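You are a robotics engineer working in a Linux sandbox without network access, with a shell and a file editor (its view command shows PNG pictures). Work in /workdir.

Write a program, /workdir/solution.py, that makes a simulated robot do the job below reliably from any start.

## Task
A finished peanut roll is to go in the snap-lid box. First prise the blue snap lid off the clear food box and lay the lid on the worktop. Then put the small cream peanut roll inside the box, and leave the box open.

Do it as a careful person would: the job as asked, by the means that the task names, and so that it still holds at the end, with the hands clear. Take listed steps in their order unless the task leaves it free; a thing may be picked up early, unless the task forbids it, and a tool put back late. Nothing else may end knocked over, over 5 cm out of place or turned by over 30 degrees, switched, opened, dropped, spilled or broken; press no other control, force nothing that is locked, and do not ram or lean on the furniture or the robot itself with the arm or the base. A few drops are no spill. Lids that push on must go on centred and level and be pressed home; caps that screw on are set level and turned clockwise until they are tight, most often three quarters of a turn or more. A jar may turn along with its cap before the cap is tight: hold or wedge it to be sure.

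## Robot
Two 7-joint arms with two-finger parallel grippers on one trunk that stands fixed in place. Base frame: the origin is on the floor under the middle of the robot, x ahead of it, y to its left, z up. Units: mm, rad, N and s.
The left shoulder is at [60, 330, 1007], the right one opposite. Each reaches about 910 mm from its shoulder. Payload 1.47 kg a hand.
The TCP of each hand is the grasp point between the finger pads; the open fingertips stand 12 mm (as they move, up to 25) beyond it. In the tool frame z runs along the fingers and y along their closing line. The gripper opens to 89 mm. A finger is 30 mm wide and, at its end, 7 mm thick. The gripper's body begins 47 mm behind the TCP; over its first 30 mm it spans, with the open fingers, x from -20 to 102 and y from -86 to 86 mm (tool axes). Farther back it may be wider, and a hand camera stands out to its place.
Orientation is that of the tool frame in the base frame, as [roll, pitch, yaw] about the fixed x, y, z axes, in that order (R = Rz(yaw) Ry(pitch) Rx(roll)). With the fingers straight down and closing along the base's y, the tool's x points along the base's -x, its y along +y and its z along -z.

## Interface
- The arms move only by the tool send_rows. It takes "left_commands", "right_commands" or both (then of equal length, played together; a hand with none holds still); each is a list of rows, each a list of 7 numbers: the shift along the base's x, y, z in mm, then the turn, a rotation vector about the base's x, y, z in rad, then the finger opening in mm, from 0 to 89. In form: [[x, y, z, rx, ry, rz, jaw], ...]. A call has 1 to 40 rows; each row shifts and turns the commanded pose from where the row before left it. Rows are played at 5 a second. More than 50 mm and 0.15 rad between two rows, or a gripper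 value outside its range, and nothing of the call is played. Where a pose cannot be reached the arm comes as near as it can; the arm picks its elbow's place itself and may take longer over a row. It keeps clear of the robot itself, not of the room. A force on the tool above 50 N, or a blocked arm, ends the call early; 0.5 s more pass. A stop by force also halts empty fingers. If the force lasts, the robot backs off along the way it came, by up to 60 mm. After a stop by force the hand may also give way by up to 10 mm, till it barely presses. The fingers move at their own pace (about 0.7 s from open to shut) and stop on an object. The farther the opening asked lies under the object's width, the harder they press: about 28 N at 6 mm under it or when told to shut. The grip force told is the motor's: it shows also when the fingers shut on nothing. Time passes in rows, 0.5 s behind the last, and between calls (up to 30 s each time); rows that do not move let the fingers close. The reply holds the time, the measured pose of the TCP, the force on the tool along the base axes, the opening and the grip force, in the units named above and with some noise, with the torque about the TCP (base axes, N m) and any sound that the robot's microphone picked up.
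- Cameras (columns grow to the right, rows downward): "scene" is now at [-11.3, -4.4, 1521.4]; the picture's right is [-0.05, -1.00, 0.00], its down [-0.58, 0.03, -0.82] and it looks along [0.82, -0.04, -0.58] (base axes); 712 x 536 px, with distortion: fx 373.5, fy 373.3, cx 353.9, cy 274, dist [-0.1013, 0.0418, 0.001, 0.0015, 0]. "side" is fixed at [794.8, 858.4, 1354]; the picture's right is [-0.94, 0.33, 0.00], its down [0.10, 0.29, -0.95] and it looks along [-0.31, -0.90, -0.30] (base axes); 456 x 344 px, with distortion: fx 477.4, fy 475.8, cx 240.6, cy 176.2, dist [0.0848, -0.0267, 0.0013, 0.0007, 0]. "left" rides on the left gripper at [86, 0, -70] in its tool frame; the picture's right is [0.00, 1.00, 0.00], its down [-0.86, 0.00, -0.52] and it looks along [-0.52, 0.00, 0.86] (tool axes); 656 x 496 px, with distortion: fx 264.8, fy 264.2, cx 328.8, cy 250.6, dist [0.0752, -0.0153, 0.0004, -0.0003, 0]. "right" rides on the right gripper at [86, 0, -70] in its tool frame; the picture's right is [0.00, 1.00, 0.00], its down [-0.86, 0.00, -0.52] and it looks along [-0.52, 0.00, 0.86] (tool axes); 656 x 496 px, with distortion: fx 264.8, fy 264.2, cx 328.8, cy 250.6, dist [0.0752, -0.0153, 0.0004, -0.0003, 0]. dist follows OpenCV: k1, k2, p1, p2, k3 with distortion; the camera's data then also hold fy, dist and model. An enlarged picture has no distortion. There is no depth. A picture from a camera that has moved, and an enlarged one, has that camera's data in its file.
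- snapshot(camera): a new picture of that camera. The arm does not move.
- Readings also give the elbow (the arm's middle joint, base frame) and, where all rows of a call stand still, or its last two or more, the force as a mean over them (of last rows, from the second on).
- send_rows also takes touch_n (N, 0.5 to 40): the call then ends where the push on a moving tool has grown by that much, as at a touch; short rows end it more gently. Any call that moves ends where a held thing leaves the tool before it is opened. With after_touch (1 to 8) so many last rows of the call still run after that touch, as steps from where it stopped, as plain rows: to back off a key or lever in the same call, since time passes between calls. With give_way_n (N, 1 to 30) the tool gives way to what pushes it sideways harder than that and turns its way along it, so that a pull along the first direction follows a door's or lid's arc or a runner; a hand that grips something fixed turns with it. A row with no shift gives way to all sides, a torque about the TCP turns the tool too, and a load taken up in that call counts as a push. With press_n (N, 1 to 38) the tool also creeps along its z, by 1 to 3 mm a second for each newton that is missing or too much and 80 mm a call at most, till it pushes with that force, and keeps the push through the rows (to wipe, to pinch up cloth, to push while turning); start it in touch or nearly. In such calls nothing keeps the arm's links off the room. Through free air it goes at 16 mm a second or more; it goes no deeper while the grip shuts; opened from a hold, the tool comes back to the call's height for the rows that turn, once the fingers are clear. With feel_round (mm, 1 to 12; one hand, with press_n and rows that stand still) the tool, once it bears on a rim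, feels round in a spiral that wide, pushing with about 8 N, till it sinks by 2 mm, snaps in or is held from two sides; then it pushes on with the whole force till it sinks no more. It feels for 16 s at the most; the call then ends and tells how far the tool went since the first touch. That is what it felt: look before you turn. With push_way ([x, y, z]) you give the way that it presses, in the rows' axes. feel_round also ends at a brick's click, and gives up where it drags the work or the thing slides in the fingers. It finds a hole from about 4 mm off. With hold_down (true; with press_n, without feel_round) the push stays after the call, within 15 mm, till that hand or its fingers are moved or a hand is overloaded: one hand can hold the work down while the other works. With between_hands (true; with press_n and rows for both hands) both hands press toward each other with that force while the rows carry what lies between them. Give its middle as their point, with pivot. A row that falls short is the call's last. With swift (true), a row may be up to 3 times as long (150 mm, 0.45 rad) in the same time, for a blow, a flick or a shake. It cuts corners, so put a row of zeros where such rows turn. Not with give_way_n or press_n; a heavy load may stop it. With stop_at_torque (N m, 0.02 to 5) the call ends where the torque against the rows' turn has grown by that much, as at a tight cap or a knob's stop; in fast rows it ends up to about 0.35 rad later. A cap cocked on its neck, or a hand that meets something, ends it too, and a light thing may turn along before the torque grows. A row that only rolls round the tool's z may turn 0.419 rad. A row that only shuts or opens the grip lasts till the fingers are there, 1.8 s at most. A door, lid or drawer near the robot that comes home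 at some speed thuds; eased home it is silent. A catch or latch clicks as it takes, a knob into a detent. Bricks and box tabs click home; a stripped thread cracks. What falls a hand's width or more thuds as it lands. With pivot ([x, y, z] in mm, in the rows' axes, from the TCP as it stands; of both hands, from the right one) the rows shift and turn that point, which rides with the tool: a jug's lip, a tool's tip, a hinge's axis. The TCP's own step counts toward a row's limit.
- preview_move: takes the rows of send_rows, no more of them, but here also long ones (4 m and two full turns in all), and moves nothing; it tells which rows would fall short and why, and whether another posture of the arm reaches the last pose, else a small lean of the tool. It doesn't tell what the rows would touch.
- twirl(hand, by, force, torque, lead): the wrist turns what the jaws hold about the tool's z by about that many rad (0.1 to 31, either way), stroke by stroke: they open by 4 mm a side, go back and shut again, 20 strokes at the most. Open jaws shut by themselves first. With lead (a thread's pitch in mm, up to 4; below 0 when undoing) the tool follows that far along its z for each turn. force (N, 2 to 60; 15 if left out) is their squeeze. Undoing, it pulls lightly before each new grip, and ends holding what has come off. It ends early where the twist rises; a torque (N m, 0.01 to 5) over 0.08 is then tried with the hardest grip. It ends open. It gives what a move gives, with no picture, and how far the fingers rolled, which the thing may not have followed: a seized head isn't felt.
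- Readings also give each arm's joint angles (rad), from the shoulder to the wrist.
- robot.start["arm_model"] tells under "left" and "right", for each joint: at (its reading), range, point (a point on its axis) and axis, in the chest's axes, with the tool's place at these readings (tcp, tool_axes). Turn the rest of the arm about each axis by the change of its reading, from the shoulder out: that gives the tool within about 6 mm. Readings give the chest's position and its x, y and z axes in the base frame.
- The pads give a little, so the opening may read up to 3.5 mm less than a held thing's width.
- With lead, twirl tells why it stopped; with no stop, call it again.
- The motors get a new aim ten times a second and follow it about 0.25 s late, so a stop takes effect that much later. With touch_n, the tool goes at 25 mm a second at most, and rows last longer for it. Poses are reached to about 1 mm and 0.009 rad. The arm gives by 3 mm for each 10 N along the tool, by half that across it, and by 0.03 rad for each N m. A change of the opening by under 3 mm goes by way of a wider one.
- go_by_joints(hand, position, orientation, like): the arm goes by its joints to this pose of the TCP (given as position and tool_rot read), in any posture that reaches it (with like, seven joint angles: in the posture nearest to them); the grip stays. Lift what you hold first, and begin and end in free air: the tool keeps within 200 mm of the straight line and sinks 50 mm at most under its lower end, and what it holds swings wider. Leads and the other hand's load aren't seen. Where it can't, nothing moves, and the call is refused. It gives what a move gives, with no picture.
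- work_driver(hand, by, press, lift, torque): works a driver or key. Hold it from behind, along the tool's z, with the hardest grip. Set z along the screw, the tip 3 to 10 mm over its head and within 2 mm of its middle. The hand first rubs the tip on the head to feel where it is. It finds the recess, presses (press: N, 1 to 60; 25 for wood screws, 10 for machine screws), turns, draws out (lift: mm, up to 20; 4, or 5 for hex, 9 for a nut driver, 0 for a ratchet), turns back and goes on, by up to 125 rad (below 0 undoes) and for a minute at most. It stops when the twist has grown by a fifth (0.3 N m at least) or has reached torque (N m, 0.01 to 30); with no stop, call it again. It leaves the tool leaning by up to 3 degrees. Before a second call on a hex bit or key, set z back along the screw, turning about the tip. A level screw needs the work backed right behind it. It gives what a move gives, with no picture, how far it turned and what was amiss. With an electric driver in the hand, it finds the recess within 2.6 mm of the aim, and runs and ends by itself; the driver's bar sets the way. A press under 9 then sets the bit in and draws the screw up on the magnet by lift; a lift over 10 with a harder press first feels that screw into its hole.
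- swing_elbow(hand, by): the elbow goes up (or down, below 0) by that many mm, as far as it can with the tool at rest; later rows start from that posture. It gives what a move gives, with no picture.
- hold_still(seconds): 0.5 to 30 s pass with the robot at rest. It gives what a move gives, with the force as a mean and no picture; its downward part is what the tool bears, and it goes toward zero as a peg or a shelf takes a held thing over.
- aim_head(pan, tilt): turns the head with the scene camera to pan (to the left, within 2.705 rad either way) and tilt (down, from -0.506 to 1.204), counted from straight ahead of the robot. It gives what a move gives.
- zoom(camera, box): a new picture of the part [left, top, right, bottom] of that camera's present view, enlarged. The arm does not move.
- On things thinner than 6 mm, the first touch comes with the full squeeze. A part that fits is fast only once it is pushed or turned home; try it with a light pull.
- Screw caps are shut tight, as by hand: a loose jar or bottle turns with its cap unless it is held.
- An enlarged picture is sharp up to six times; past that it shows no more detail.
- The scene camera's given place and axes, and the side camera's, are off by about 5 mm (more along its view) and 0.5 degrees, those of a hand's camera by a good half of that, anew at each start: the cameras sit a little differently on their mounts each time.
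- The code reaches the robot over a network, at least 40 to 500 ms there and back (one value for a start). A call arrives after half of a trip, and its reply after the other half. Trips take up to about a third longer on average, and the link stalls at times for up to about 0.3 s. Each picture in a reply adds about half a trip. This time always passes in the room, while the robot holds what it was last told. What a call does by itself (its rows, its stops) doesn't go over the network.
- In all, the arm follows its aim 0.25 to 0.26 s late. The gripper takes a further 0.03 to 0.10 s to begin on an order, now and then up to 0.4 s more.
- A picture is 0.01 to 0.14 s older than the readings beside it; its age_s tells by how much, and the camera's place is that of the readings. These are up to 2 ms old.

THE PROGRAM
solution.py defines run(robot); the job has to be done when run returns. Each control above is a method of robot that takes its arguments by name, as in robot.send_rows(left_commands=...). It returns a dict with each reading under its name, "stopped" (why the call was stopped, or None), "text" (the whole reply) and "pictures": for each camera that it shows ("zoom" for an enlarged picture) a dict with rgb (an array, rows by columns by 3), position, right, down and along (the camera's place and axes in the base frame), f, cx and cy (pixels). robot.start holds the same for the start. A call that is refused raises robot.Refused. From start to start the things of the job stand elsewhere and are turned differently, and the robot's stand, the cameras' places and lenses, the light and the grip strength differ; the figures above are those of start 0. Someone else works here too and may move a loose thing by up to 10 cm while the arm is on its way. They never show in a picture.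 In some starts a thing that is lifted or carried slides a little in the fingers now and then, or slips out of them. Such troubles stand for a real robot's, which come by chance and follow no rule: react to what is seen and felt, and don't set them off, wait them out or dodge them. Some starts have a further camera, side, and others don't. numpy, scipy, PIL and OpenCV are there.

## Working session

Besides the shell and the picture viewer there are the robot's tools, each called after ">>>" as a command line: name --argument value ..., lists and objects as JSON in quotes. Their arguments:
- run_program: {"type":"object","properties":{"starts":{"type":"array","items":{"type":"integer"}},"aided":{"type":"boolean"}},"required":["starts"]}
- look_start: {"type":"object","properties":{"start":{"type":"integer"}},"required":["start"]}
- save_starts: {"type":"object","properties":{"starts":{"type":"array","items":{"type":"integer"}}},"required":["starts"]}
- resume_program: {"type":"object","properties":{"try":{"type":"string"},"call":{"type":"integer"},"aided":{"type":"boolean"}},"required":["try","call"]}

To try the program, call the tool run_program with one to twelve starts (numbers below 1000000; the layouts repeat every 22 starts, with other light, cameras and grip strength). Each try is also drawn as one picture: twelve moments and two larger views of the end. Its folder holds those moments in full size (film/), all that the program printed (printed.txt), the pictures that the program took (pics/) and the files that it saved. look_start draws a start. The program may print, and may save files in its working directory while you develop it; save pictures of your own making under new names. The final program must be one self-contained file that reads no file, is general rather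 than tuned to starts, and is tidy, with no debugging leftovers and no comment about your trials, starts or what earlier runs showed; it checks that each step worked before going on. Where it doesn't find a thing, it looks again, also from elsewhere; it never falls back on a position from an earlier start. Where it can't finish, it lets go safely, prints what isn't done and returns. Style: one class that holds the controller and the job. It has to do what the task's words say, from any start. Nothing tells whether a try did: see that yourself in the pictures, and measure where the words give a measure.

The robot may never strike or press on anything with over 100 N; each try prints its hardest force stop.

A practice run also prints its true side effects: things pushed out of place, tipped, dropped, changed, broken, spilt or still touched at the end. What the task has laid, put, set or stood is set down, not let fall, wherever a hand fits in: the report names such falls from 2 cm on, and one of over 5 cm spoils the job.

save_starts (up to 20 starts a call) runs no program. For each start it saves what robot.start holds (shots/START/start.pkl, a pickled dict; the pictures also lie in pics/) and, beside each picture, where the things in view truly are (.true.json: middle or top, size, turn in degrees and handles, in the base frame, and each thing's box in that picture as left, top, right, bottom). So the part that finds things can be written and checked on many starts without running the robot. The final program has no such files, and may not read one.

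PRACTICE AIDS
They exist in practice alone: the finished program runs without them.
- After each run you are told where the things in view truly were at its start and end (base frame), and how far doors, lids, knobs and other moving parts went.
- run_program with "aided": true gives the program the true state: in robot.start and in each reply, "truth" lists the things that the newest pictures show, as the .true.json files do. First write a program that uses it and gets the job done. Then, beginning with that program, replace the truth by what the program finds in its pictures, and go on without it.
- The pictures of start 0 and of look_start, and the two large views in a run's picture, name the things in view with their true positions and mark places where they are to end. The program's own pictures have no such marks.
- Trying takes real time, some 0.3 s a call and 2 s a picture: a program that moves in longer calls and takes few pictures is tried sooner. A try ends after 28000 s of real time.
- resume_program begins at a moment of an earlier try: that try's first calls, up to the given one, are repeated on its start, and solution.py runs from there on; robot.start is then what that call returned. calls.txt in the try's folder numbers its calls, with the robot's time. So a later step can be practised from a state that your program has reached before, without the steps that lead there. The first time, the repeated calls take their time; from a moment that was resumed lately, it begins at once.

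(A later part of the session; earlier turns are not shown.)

```bash
cd /workdir && ls && ls dev runs && cat dev/base.py && cat dev/cam.py && cat solution.py | tail -60
```

```text
dev
pics
runs
shots
solution.py
start0
dev:
base.py
cam.py
kin.py
m.jpg
ma.jpg
mb.jpg
mont.py
o001.png
o002.png
o009.png
o015.png
t1.py
t2.py
t3.py
t4.py

runs:
002_start0
003_start0
004_start0
005_start0
006_start0
007_start0
008_start0
009_start0
010_start0
011_start0
011_start10
011_start11
011_start13
011_start15
011_start16
011_start17
011_start19
011_start2
011_start6
011_start7
011_start8
import math, pickle
import numpy as np, cv2
from scipy.spatial.transform import Rotation as Rot
HANDS=('left','right')
def tool(z, y):
    z=np.array(z,float); z/=np.linalg.norm(z)
    y=np.array(y,float); y-=z*(y@z); y/=np.linalg.norm(y)
    return np.column_stack([np.cross(y,z),y,z])
def turn(ax,deg): return Rot.from_euler(ax,deg,degrees=True).as_matrix()
def carryR(h,lean,pitch):
    s=1 if h=='left' else -1
    return turn('y',-pitch)@turn('x',-s*lean)@tool([0,0,-1],[s,0,0])
class B:
    def __init__(s, robot):
        s.r=robot; s.last=robot.start; s.jaw={h:min(89,robot.start[h+'_gripper_width']) for h in HANDS}; s.pics={}
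        s.aim={h:(s.pos(h),s.rot(h)) for h in HANDS}
    def pos(s,h): return np.array(s.last[h+'_position'],float)
    def rot(s,h): return Rot.from_euler('xyz',s.last[h+'_tool_rot']).as_matrix()
    def take(s,r):
        if 'left_position' in r: s.last=r
        return r
    def go(s,goals,step=40,still=0,**kw):
        n=1;D={}
        for h,(p,R) in goals.items():
            p0,R0=s.aim[h]; p=p0 if p is None else np.array(p,float); R=R0 if R is None else R
            d=p-p0; w=Rot.from_matrix(R@R0.T).as_rotvec(); D[h]=(d,w); s.aim[h]=(p,R)
            n=max(n,math.ceil(max(np.linalg.norm(d)/step,np.linalg.norm(w)/0.13)))
        rows={h+'_commands':[[*map(float,d/n),*map(float,w/n),float(s.jaw[h])]]*n+[[0,0,0,0,0,0,float(s.jaw[h])]]*still for h,(d,w) in D.items()}
        r=s.take(s.r.send_rows(**rows,**kw))
        for h in goals:
            err=s.pos(h)-s.aim[h][0]
            if r['stopped'] or 'press_n' in kw: s.aim[h]=(s.pos(h),s.aim[h][1])
            print(h,r['time'],r[h+'_position'],'err',err.round(1),'F',r.get(h+'_mean force',r[h+'_wrist_force']),'w',r[h+'_gripper_width'],(r['stopped'] or '')[:90],[l for l in r['text'].split('\n') if not l.startswith(('left','right','chest','head','time','stopped'))])
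        return r
    def move(s,h,p=None,R=None,jaw=None,**kw):
        if jaw is not None: s.jaw[h]=jaw
        return s.go({h:(p,R)},**kw)
    def rel(s,h,d,**kw): return s.move(h,s.aim[h][0]+d,**kw)
    def truth(s,name,r=None):
        for x in (r or s.last)['truth']:
            if x['name']==name: return x
    def joints(s,h,p,R,like):
        r=s.take(s.r.go_by_joints(hand=h,position=[float(v) for v in p],orientation=[float(v) for v in Rot.from_matrix(R).as_euler('xyz')],like=like))
        s.aim[h]=(np.array(p,float),R)
        print(h,'joints',r['time'],r[h+'_position'],r['stopped'],'q',r[h+'_joint angles']); return r
    def zoomat(s,cam,P,half,pic=None):
        c=(pic or s.pics.get(cam) or s.pics.setdefault(cam,s.r.snapshot(camera=cam)['pictures'][cam])); q=np.array([c['right'],c['down'],c['along']])@(np.array(P)-c['position'])
        u,v=c['cx']+c['f']*q[0]/q[2],c['cy']+c['f']*q[1]/q[2]; w=half*c['f']/q[2]
        H,W=c['rgb'].shape[:2]; u=min(max(u,w),W-w); v=min(max(v,.75*w),H-.75*w); r=s.r.zoom(camera=cam,box=[max(0,u-w),max(0,v-.75*w),min(W,u+w),min(H,v+.75*w)])
        s.tr(r); return r
    def tr(s,r):
        print('   ',[(t['name'],t['centre'],t['yaw'],t['tilt'],t['foot_top_z']) for t in r.get('truth',[]) if t['name'] in('lid','food box','dropped peanut roll') and t['centre'][0]<880])
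import json,cv2,numpy as np
def load(f):
    d=json.load(open(f[:-4]+'.json')); d={k:(np.array(v) if isinstance(v,list) else v) for k,v in d.items()}
    d['rgb']=cv2.imread(f)[...,::-1].copy(); return d
def proj(c,P):
    P=np.atleast_2d(P)-c['position']; R=np.array([c['right'],c['down'],c['along']]); q=P@R.T
    x,y=q[:,0]/q[:,2],q[:,1]/q[:,2]
    if 'dist' in c:
        k1,k2,p1,p2,k3=c['dist']; r=x*x+y*y; g=1+k1*r+k2*r*r+k3*r**3
        x,y=x*g+2*p1*x*y+p2*(r+2*x*x), y*g+p1*(r+2*y*y)+2*p2*x*y
    return np.stack([c['cx']+c['f']*x,c['cy']+c.get('fy',c['f'])*y],1)
def rr(a,b,r,z,c=(0,0),n=10):
    pts=[]
    for k,(sx,sy) in enumerate(((1,1),(-1,1),(-1,-1),(1,-1))):
        for t in np.linspace(k*np.pi/2,(k+1)*np.pi/2,n):
            pts.append([c[0]+sx*(a-r)+r*np.cos(t),c[1]+sy*(b-r)+r*np.sin(t),z])
    return np.array(pts)
    return turn('y',-pitch)@turn('x',-s*lean)@tool([0,0,-1],[s,0,0])
class B:
    def __init__(s, robot):
        s.r=robot; s.last=robot.start; s.jaw={h:min(89,robot.start[h+'_gripper_width']) for h in HANDS}; s.pics={}
        s.aim={h:(s.pos(h),s.rot(h)) for h in HANDS}
    def pos(s,h): return np.array(s.last[h+'_position'],float)
    def rot(s,h): return Rot.from_euler('xyz',s.last[h+'_tool_rot']).as_matrix()
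    def take(s,r):
        if 'left_position' in r: s.last=r
        return r
    def go(s,goals,step=40,still=0,**kw):
        n=1;D={}
        for h,(p,R) in goals.items():
            p0,R0=s.aim[h]; p=p0 if p is None else np.array(p,float); R=R0 if R is None else R
            d=p-p0; w=Rot.from_matrix(R@R0.T).as_rotvec(); D[h]=(d,w); s.aim[h]=(p,R)
            n=max(n,math.ceil(max(np.linalg.norm(d)/step,np.linalg.norm(w)/0.13)))
        rows={h+'_commands':[[*map(float,d/n),*map(float,w/n),float(s.jaw[h])]]*n+[[0,0,0,0,0,0,float(s.jaw[h])]]*still for h,(d,w) in D.items()}
        r=s.take(s.r.send_rows(**rows,**kw))
        for h in goals:
            err=s.pos(h)-s.aim[h][0]
            if r['stopped'] or 'press_n' in kw: s.aim[h]=(s.pos(h),s.aim[h][1])
            print(h,r['time'],r[h+'_position'],'err',err.round(1),'F',r.get(h+'_mean force',r[h+'_wrist_force']),'w',r[h+'_gripper_width'],(r['stopped'] or '')[:90],[l for l in r['text'].split('\n') if not l.startswith(('left','right','chest','head','time','stopped'))])
        return r
    def move(s,h,p=None,R=None,jaw=None,**kw):
        if jaw is not None: s.jaw[h]=jaw
        return s.go({h:(p,R)},**kw)
    def rel(s,h,d,**kw): return s.move(h,s.aim[h][0]+d,**kw)
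    def truth(s,name,r=None):
        for x in (r or s.last)['truth']:
            if x['name']==name: return x
    def joints(s,h,p,R,like):
        r=s.take(s.r.go_by_joints(hand=h,position=[float(v) for v in p],orientation=[float(v) for v in Rot.from_matrix(R).as_euler('xyz')],like=like))
        s.aim[h]=(np.array(p,float),R)
        print(h,'joints',r['time'],r[h+'_position'],r['stopped'],'q',r[h+'_joint angles']); return r
    def zoomat(s,cam,P,half,pic=None):
        c=(pic or s.pics.get(cam) or s.pics.setdefault(cam,s.r.snapshot(camera=cam)['pictures'][cam])); q=np.array([c['right'],c['down'],c['along']])@(np.array(P)-c['position'])
        u,v=c['cx']+c['f']*q[0]/q[2],c['cy']+c['f']*q[1]/q[2]; w=half*c['f']/q[2]
        H,W=c['rgb'].shape[:2]; u=min(max(u,w),W-w); v=min(max(v,.75*w),H-.75*w); r=s.r.zoom(camera=cam,box=[max(0,u-w),max(0,v-.75*w),min(W,u+w),min(H,v+.75*w)])
        s.tr(r); return r
    def tr(s,r):
        print('   ',[(t['name'],t['centre'],t['yaw'],t['tilt'],t['foot_top_z']) for t in r.get('truth',[]) if t['name'] in('lid','food box','dropped peanut roll') and t['centre'][0]<880])
def run(robot):
    b=B(robot)
    S={'left':1,'right':-1}
    b.jaw={'left':0,'right':0}
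    b.go({h:([400,S[h]*230,1150],None) for h in HANDS})
    for h in HANDS:
        b.joints(h,[450,S[h]*200,1120],carryR(h,0,12),[0.4,-0.2,-0.1,2.0,0.1,1.0,1.7])
    for x in (500,560):
        b.go({h:([x,S[h]*170,1110],carryR(h,0,12)) for h in HANDS},still=1)
        for h in HANDS: robot.snapshot(camera=h)
    if abs(robot.start['left_position'][0]-378.8)<0.2 and abs(robot.start['left_position'][2]-1143.5)<0.2:
        b.move('right',[450,-350,1120])
        z=np.array([-0.5,0,-0.866]); z=np.array([-0.35,0,-0.94])
        R=tool(z,[0,-1,0]); print(R)
        b.move('left',[470,60,1150],R)
        for w in (0,12,24,34,89):
            b.move('left',jaw=w,still=3)
            b.zoomat('scene',b.pos('left')+R@[0,0,-45],130)
            pickle.dump(b.last,open(f'pose{w}.pkl','wb'))
```

```bash
cd /workdir && ls runs/011_start0 runs/011_start0/pics runs/011_start2/pics && cat dev/kin.py && cat dev/mont.py && cat shots/0/pics/*scene*.true.json | head -80
```

```text
runs/011_start0:
calls.txt
film
film.png
pics
pose0.pkl
pose12.pkl
pose24.pkl
pose34.pkl
pose89.pkl
printed.txt
solution.py

runs/011_start0/pics:
000_left.json
000_left.png
000_right.json
000_right.png
000_scene.json
000_scene.png
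000_side.json
000_side.png
007_left.json
007_left.png
008_right.json
008_right.png
010_left.json
010_left.png
011_right.json
011_right.png
016_scene.json
016_scene.png
017_zoom.json
017_zoom.png
019_zoom.json
019_zoom.png
022_zoom.json
022_zoom.png
024_zoom.json
024_zoom.png
026_zoom.json
026_zoom.png

runs/011_start2/pics:
000_left.json
000_left.png
000_right.json
000_right.png
000_scene.json
000_scene.png
000_side.json
000_side.png
007_left.json
007_left.png
008_right.json
008_right.png
010_left.json
010_left.png
011_right.json
011_right.png
import numpy as np, pickle, math
from scipy.spatial.transform import Rotation as Rot
from scipy.optimize import least_squares
def tool(z, y):
    z=np.array(z,float); z/=np.linalg.norm(z)
    y=np.array(y,float); y-=z*(y@z); y/=np.linalg.norm(y)
    return np.column_stack([np.cross(y,z),y,z])
def rod(a,t):
    K=np.array([[0,-a[2],a[1]],[a[2],0,-a[0]],[-a[1],a[0],0]]); return np.eye(3)+math.sin(t)*K+(1-math.cos(t))*K@K
class Arm:
    def __init__(s,st,h):
        m=st['arm_model'][h]; s.c=np.array(st['chest position'])
        s.at=np.array(m['at']); s.rng=np.array(m['range']); s.pt=np.array(m['point'])+s.c; s.ax=np.array(m['axis']); s.ax/=np.linalg.norm(s.ax,axis=1)[:,None]
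        s.tcp=np.array(m['tcp'])+s.c; s.R=np.array(m['tool_axes']).T
    def fk(s,q):
        R=np.eye(3); t=np.zeros(3); P=[];A=[]
        for i in range(7):
            P.append(R@s.pt[i]+t); A.append(R@s.ax[i])
            Ri=rod(s.ax[i],q[i]-s.at[i]); t=t+R@(s.pt[i]-Ri@s.pt[i]); R=R@Ri
        return R@s.tcp+t,R@s.R,np.array(P),np.array(A)
    def ik(s,p,R,q0,it=100):
        q=np.array(q0,float)
        for _ in range(it):
            x,Rq,P,A=s.fk(q); e=np.r_[(p-x)/300,Rot.from_matrix(R@Rq.T).as_rotvec()]
            if np.linalg.norm(e)<1e-4: return q
            J=np.vstack([np.cross(A,x-P).T/300,A.T]); d=J.T@np.linalg.solve(J@J.T+1e-3*np.eye(6),e)
            d*=min(1,0.4/np.abs(d).max()); q=np.clip(q+d,s.rng[:,0]+.05,s.rng[:,1]-.05)
        return None
st=pickle.load(open('/workdir/shots/0/start.pkl','rb'))
arms={h:Arm(st,h) for h in('left','right')}
def sols(h,p,R,n=60):
    a=arms[h]; rs=np.random.RandomState(0); out=[]
    for _ in range(n):
        q=a.ik(np.array(p,float),R,rs.uniform(a.rng[:,0],a.rng[:,1]))
        if q is not None: out.append((q,a.fk(q)[2]))
    return out
import sys,cv2,numpy as np
out=sys.argv[1]; cols=int(sys.argv[2]); W=int(sys.argv[3]); fs=sys.argv[4:]
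ims=[]
H=int(W*0.76)
for f in fs:
    im=cv2.imread(f); s=min(W/im.shape[1],H/im.shape[0])
    im=cv2.resize(im,None,fx=s,fy=s,interpolation=cv2.INTER_AREA if s<1 else cv2.INTER_CUBIC)
    c=np.zeros((H,W,3),np.uint8); c[:min(H,im.shape[0]),:min(W,im.shape[1])]=im[:H,:W]
    p=f.split('/'); cv2.putText(c,(p[1].split('_')[-1] if len(p)>2 else '')+' '+p[-1][:-4],(4,16),0,0.5,(0,255,255),1)
    ims.append(c)
while len(ims)%cols: ims.append(ims[0]*0)
cv2.imwrite(out,np.vstack([np.hstack(ims[i:i+cols]) for i in range(0,len(ims),cols)]),[cv2.IMWRITE_JPEG_QUALITY,92])
{"time_s": 0.0, "things": [{"name": "food box", "centre": [600.0, -177.0, 900.0], "size": [162.0, 90.0, 61.0], "yaw": 0.0, "tilt": 0, "foot_top_z": [870.0, 931.0], "box": [398, 358, 433, 374]}, {"name": "frying cupboard worktop", "top": [758.0, -280.0, 870.0], "size": [1192.0, 560.0], "yaw": -90.0}, {"name": "dropped peanut roll", "centre": [511.0, 70.0, 875.0], "size": [37.0, 12.0, 9.0], "yaw": 111.0, "tilt": 6, "foot_top_z": [869.0, 880.0], "box": [297, 379, 311, 387]}, {"name": "lid", "centre": [600.0, -177.0, 929.0], "size": [170.0, 98.0, 17.0], "yaw": 0.0, "tilt": 0, "foot_top_z": [921.0, 938.0], "box": [389, 306, 441, 367]}, {"name": "kitchen scale tare button", "centre": [512.0, 445.0, 929.0], "handles": [[512.0, 445.0, 931.0]], "moves": "slides", "axis": [0.0, 0.0, -1.0], "now": -0.0, "shut_open": [0.0, 2.0], "box": [120, 364, 129, 372]}]}
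```

```bash
cd /workdir && python3 dev/mont.py dev/m.jpg 4 480 runs/011_start0/pics/0{07_left,08_right,10_left,11_right}.png runs/011_start2/pics/0{07_left,08_right,10_left,11_right}.png runs/011_start17/pics/0{07_left,08_right,10_left,11_right}.png && python3 dev/mont.py dev/ma.jpg 3 600 runs/011_start0/pics/0*zoom.png runs/011_start0/pics/000_scene.png
```

```text
(no output)
```

View /workdir/dev/m.jpg

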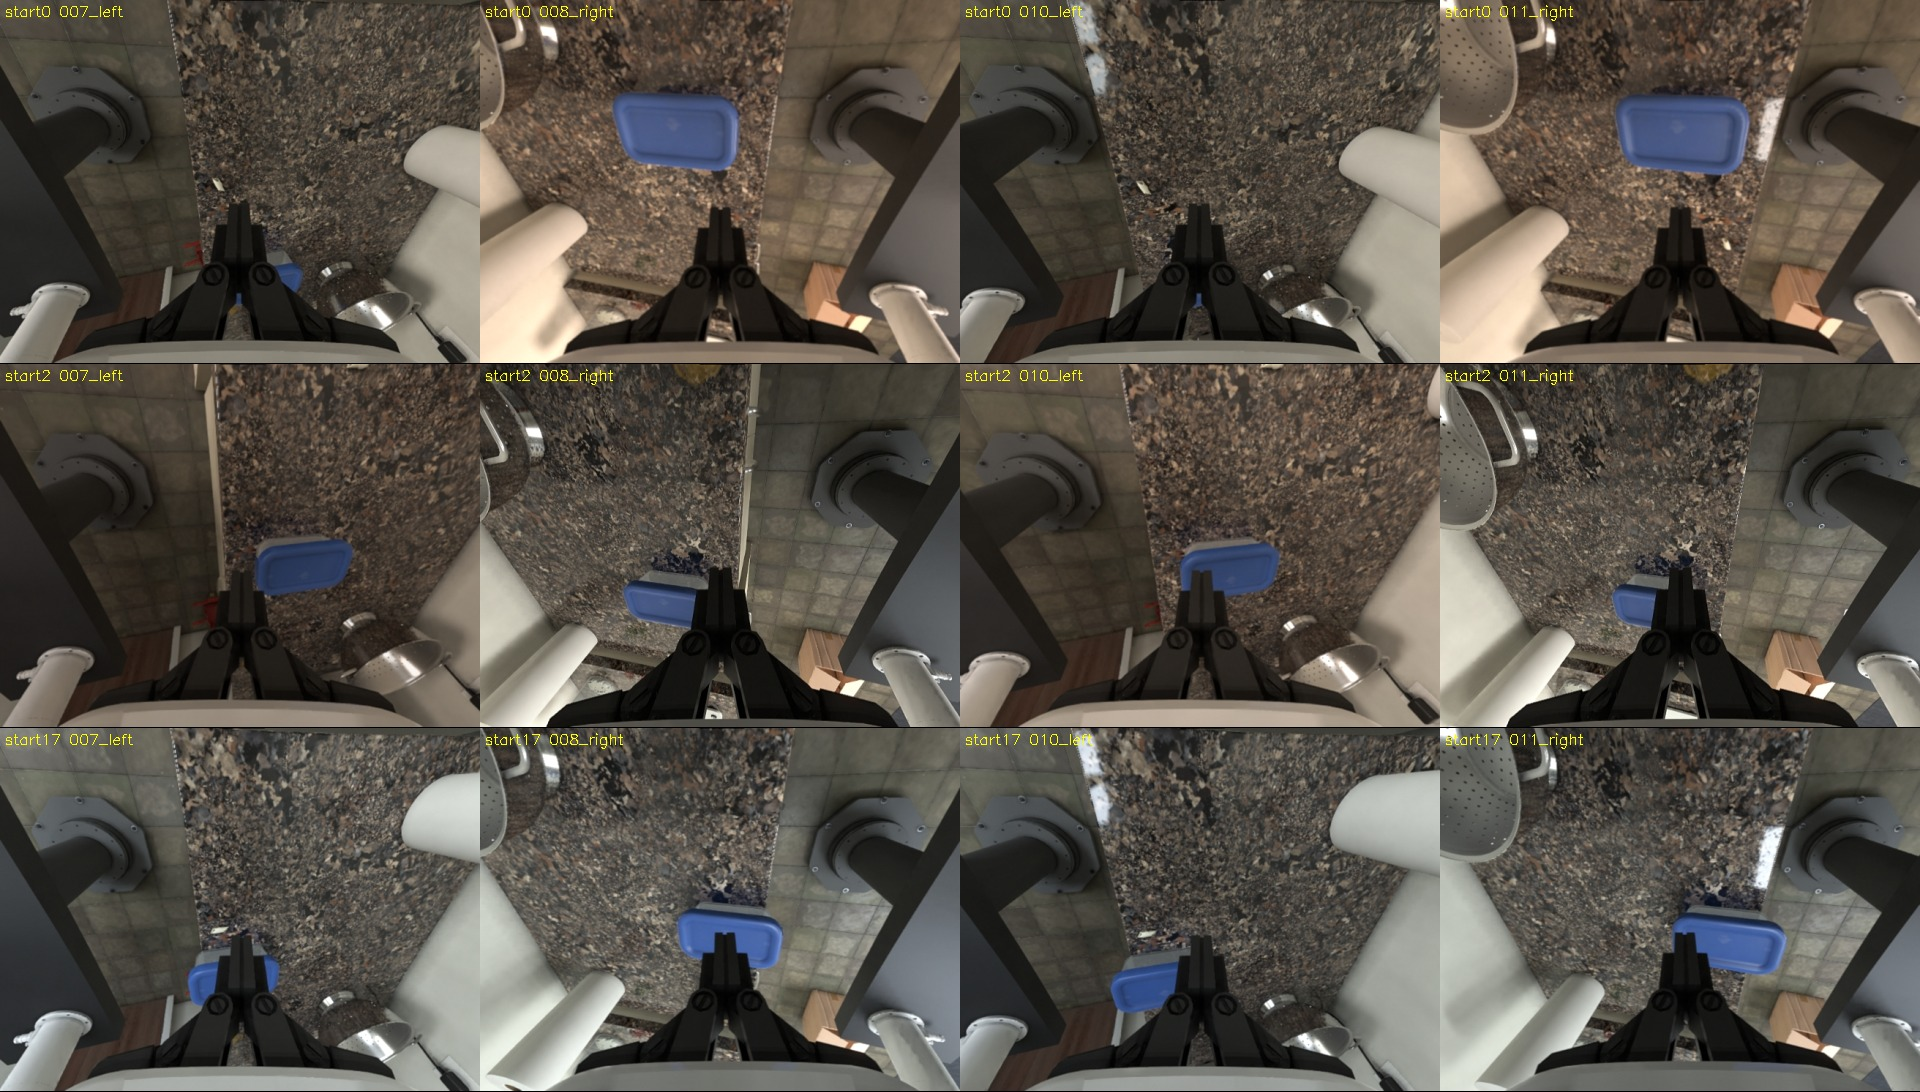

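View /workdir/dev/ma.jpg

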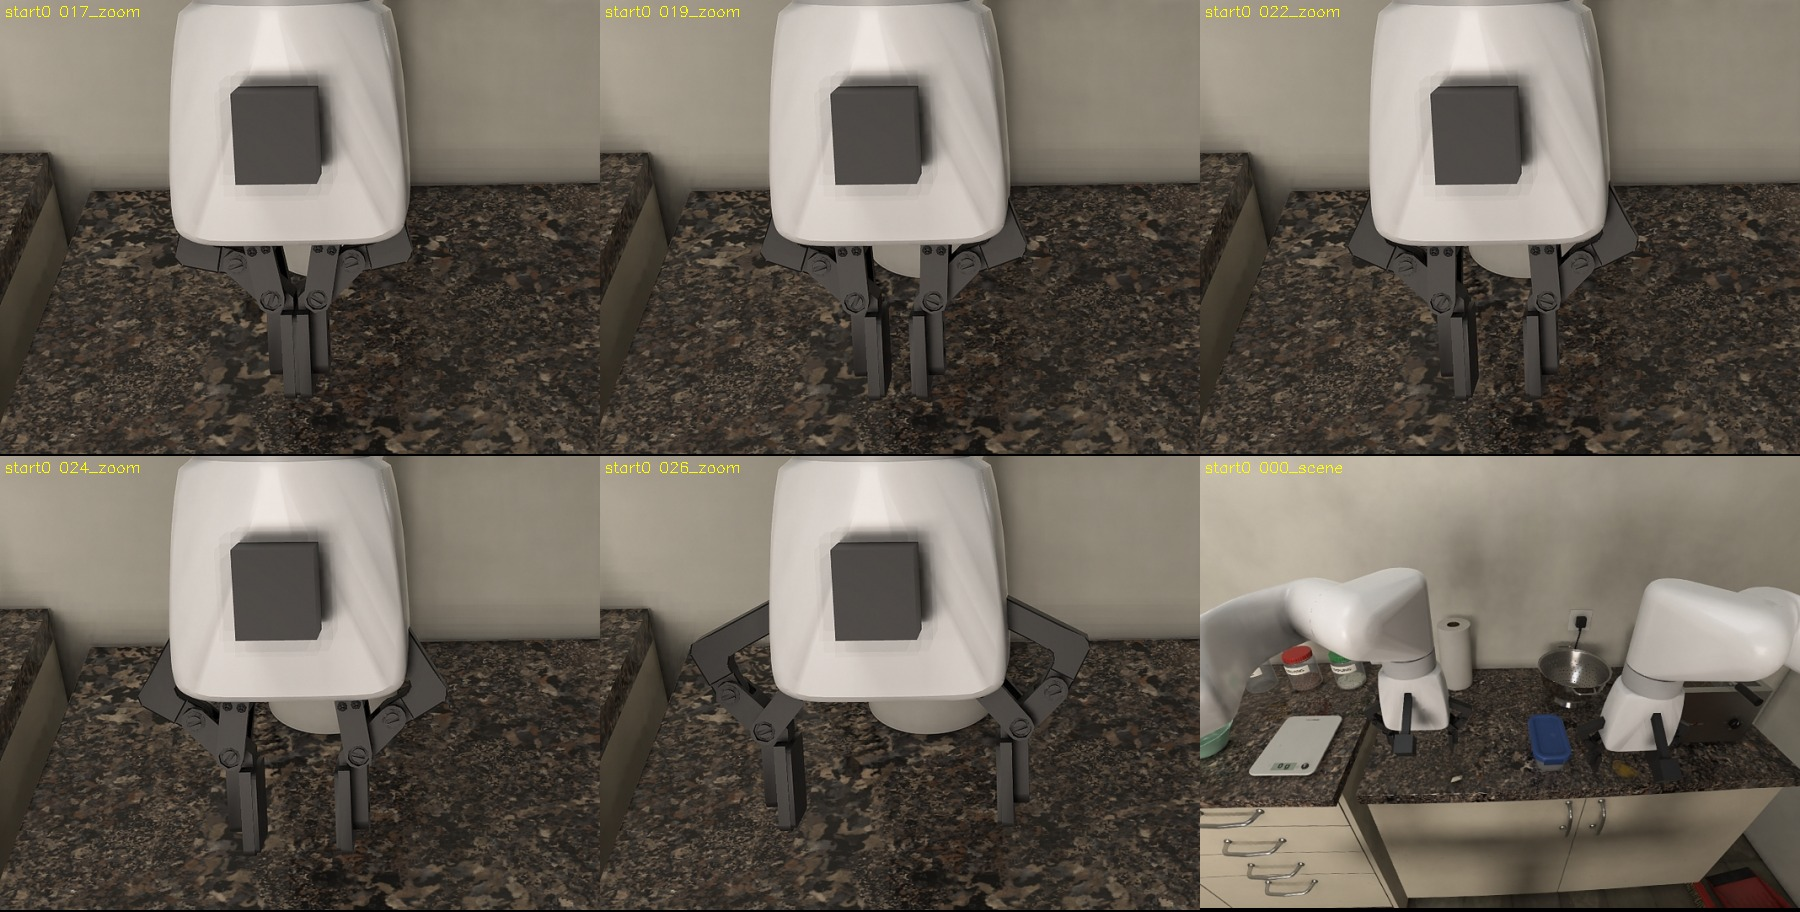

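```bash
cd /workdir && ls runs/009_start0/pics/*.png | tr '\n' ' ' && python3 dev/mont.py dev/m.jpg 4 480 $(ls runs/009_start0/pics/*.png | grep -v '/000_' | head -12)
```

```text
runs/009_start0/pics/086_side.png runs/009_start0/pics/087_zoom.png runs/009_start0/pics/091_zoom.png runs/009_start0/pics/095_scene.png runs/009_start0/pics/096_zoom.png runs/009_start0/pics/097_zoom.png runs/009_start0/pics/099_left.png runs/009_start0/pics/100_zoom.png runs/009_start0/pics/103_left.png runs/009_start0/pics/104_zoom.png runs/009_start0/pics/107_left.png runs/009_start0/pics/111_zoom.png runs/009_start0/pics/113_zoom.png runs/009_start0/pics/114_left.png runs/009_start0/pics/118_left.png runs/009_start0/pics/121_zoom.png runs/009_start0/pics/122_left.png runs/009_start0/pics/128_left.png runs/009_start0/pics/131_zoom.png 
```

View /workdir/dev/m.jpg

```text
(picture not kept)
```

```bash
cd /workdir && for r in 003 004 005 006 007 008 009 010; do echo "== $r"; sed -n '/^def run/,$p' runs/${r}_start0/solution.py | head -60; done | cut -c1-220 | sed -n 1,200p | tail -135
```

```text
    b.move('left',c+[-15,120,1020]-tip,R); print(b.last['left_joint angles'])
    b.move('left',c+[-15,70,914]-tip,R)
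    b.move('left',c+[-15,70,914]-tip,R)
    robot.snapshot(camera='left')
    r=b.move('left',c+[-15,35,914]-tip,R,touch_n=3); print(b.pos('left')+tip-c, r['left_joint angles'])
    b.move('left',b.pos('left')+[0,1,0]); print(b.pos('left')+tip-c)
    robot.snapshot(camera='left'); robot.snapshot(camera='side');robot.snapshot(camera='scene')
    for i in range(14):
        r=b.take(robot.send_rows(left_commands=[[0,0,2,0,0,0,0]])); b.show('left'); b.show('right'); print('  tip',(b.pos('left')+b.rot('left')@[15,0,25]-c).round(1),[l for l in r['text'].split('\n') if not l.startswith(
        if i%2: b.zoomat('side',c+[-20,0,910],130)
    robot.snapshot(camera='right')
== 005
def run(robot):
    b=B(robot); b.jaw['right']=0
    c=np.array([602,-178,0.])
    b.zoomat('side',c+[-20,0,910],130)
    for i in range(14):
        r=b.take(robot.send_rows(left_commands=[[0,0,2,0,0,0,0]])); b.show('left'); print('  R',r['right_wrist_force'],r['right_torque'],'  tip',(b.pos('left')+b.rot('left')@[15,0,25]-c).round(1),[l for l in r['text'].sp
        if i%2: b.zoomat('side',c+[-20,0,910],130)
    robot.snapshot(camera='right')
== 006
def run(robot):
    b=B(robot); b.jaw['right']=0; b.jaw['left']=0
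    c=np.array([602,-178,0.])
    for i in range(16):
        r=b.rel('left',[0,0,0.3],1,3)
        if 'pop' in r['text']: print(r); break
    b.zoomat('side',c+[-20,0,910],130)
    b.rel('left',[0,0,2],1,3)
    b.zoomat('side',c+[-20,0,910],130)
    b.rel('left',[0,40,0],8,3)
    b.zoomat('side',c+[-20,0,910],130)
    b.rel('left',[0,0,-4],1,3)
    b.rel('left',[0,-40,0],8,3)
    for i in range(10):
        r=b.rel('left',[0,0,0.6],1,3)
        b.tr(robot.snapshot(camera='side')) if i%2 else 0
== 007
def run(robot):
    b=B(robot); b.jaw['right']=0; b.jaw['left']=0
    c=np.array([602,-177.5,0.])
    b.rel('left',[0,30,120])
    b.move('right',jaw=89,still=3)
    b.rel('right',[-80,0,15],step=15)
    b.rel('right',[0,0,100])
    b.jaw['right']=0
    R={h:carryR(h,15,20) for h in HANDS}; S={'left':1,'right':-1}
    def at(h,y,z,cc=c): return cc+[0,S[h]*y,z]-R[h]@[-15,0,24]
    b.joints('left',at('left',160,1020),R['left'],[0.8,0.5,0,1.7,0.3,0.7,2.2])
    b.joints('right',at('right',90,1020),R['right'],[0.2,0.3,0,2.0,0.3,0.7,1.4])
    b.move('right')
    # fingertip probe on the worktop
    b.move('left',at('left',160,900))
    b.move('left',at('left',160,860),touch_n=2,step=5); print('tip',b.pos('left')+b.rot('left')@[-15,0,24])
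    b.move('left',at('left',160,980))
    b.go({h:(at(h,62,980),R[h]) for h in HANDS})
    b.go({h:(at(h,62,930),R[h]) for h in HANDS})
    b.zoomat('scene',c+[0,0,930],170)
    robot.snapshot(camera='left'); robot.snapshot(camera='right')
    r=b.go({h:(at(h,44,930),R[h]) for h in HANDS},step=2,touch_n=2); print([b.pos(h)+b.rot(h)@[-15,0,24]-c for h in HANDS])
    b.zoomat('scene',c+[0,0,930],170)
    mid=c+[0,0,930]
    r=b.go({h:(None,None) for h in HANDS},still=5,press_n=6,between_hands=True,pivot=list(mid-b.pos('right'))); print(r['text']);print([b.pos(h)+b.rot(h)@[-15,0,24]-c for h in HANDS])
    b.zoomat('scene',c+[0,0,930],170)
    r=b.go({h:(b.aim[h][0]+[0,0,30],None) for h in HANDS},step=5,still=2,press_n=6,between_hands=True,pivot=list(mid-b.pos('right'))); print(r['text']);print([b.pos(h)+b.rot(h)@[-15,0,24]-c for h in HANDS])
    b.zoomat('scene',c+[0,0,930],170)
    b.zoomat('side',c+[0,0,930],170)
    robot.snapshot(camera='left'); robot.snapshot(camera='right')
== 008
def run(robot):
    b=B(robot); b.jaw['right']=0; b.jaw['left']=0
    def both(d,**kw):
        mid=(b.pos('left')+b.pos('right'))/2
        return b.go({h:(b.aim[h][0]+d,None) for h in HANDS},press_n=6,between_hands=True,pivot=list(mid-b.pos('right')),**kw)
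    b.move('left'); 
    both([50,130,0],step=15); b.tr(robot.snapshot(camera='side'))
    both([30,110,0],step=15); b.tr(robot.snapshot(camera='side'))
    both([0,0,-65],step=10); b.tr(robot.snapshot(camera='side'))
    try:
        both([0,0,-25],step=2,touch_n=2)
    except robot.Refused as e:
        print('refused',e)
        b.go({h:(b.aim[h][0]+[0,0,-25],None) for h in HANDS},step=2,touch_n=2)
    b.zoomat('side',[680,60,880],170)
    b.go({'left':(b.aim['left'][0]+[0,15,2],None),'right':(b.aim['right'][0]+[0,-15,2],None)},step=4)
    b.go({h:(b.aim[h][0]+[0,0,120],None) for h in HANDS})
    b.zoomat('side',[680,60,880],170)
    b.move('right',[450,-400,1100])
    b.move('left',[500,330,1100],carryR('left',0,0),jaw=89)
    b.zoomat('scene',[511,70,875],120)
    b.zoomat('scene',[602,-177,900],150)
    b.move('left',[511,70,1000]); p=robot.snapshot(camera='left')['pictures']['left']; b.zoomat('left',[511,70,875],60,p)
    R=turn('z',21)@carryR('left',0,0)
    b.move('left',[511,70,940],R,jaw=34); p=robot.snapshot(camera='left')['pictures']['left']; b.zoomat('left',[511,70,875],40,p)
    b.move('left',[511,70,905]); b.move('left',[511,70,885],step=3,touch_n=2); robot.snapshot(camera='left')
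    b.rel('left',[0,0,2]); b.move('left',jaw=0); b.zoomat('side',[511,70,880],70)
    b.rel('left',[0,0,30]); b.zoomat('side',[511,70,900],70); robot.snapshot(camera='left')
    b.rel('left',[0,0,60]); b.move('left',[602,-177,985],carryR('left',8,12)); robot.snapshot(camera='left')
    b.move('left',[602,-177,910],step=10,touch_n=3); b.move('left',[602,-177,885],step=3,touch_n=2); b.zoomat('side',[602,-177,920],130); robot.snapshot(camera='left')
    b.rel('left',[0,0,3]); b.move('left',jaw=26); b.rel('left',[0,0,100]); b.move('left',jaw=89);  robot.snapshot(camera='left')
    b.move('left',[500,330,1100])
    b.zoomat('scene',[602,-177,900],150)
== 009
def run(robot):
    b=B(robot); b.jaw['right']=0; b.jaw['left']=0
    def both(d,**kw):
        mid=(b.pos('left')+b.pos('right'))/2
        return b.go({h:(b.aim[h][0]+d,None) for h in HANDS},press_n=6,between_hands=True,pivot=list(mid-b.pos('right')),**kw)
    b.zoomat('side',[680,60,880],170)
    b.go({'left':(b.aim['left'][0]+[0,15,2],None),'right':(b.aim['right'][0]+[0,-15,2],None)},step=4)
    b.go({h:(b.aim[h][0]+[0,0,120],None) for h in HANDS})
    b.zoomat('side',[680,60,880],170)
    b.move('right',[450,-400,1100])
    b.move('left',[500,330,1100],carryR('left',0,0),jaw=89)
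    b.zoomat('scene',[511,70,875],120)
    b.zoomat('scene',[602,-177,900],150)
    b.move('left',[511,70,1000]); p=robot.snapshot(camera='left')['pictures']['left']; b.zoomat('left',[511,70,875],60,p)
    R=turn('z',21)@carryR('left',0,0)
    b.move('left',[511,70,940],R,jaw=34); p=robot.snapshot(camera='left')['pictures']['left']; b.zoomat('left',[511,70,875],40,p)
    b.move('left',[511,70,905]); b.move('left',[511,70,885],step=3,touch_n=2); robot.snapshot(camera='left')
    b.rel('left',[0,0,2]); b.move('left',jaw=0); b.zoomat('side',[511,70,880],70)
    b.rel('left',[0,0,30]); b.zoomat('side',[511,70,900],70); robot.snapshot(camera='left')
    b.rel('left',[0,0,60]); b.move('left',[602,-177,985],carryR('left',8,12)); robot.snapshot(camera='left')
    b.move('left',[602,-177,910],step=10,touch_n=3); b.move('left',[602,-177,885],step=3,touch_n=2); b.zoomat('side',[602,-177,920],130); robot.snapshot(camera='left')
    b.rel('left',[0,0,3]); b.move('left',jaw=26); b.rel('left',[0,0,100]); b.move('left',jaw=89);  robot.snapshot(camera='left')
    b.move('left',[500,330,1100])
    b.zoomat('scene',[602,-177,900],150)
== 010
def run(robot):
    b=B(robot); b.jaw['right']=0
    for w in (18,14,13,12,11,10,9,8,7,6):
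        b.move('left',jaw=22,still=2)
        r=b.move('left',jaw=w,still=4); print('ASK',w,r['left_gripper_width'],r['left_finger_force'])
        r=b.take(robot.hold_still(seconds=0.6)); print('   then',r['left_gripper_width'],r['left_finger_force'])
        b.zoomat('left',[511,70,875],35)
```

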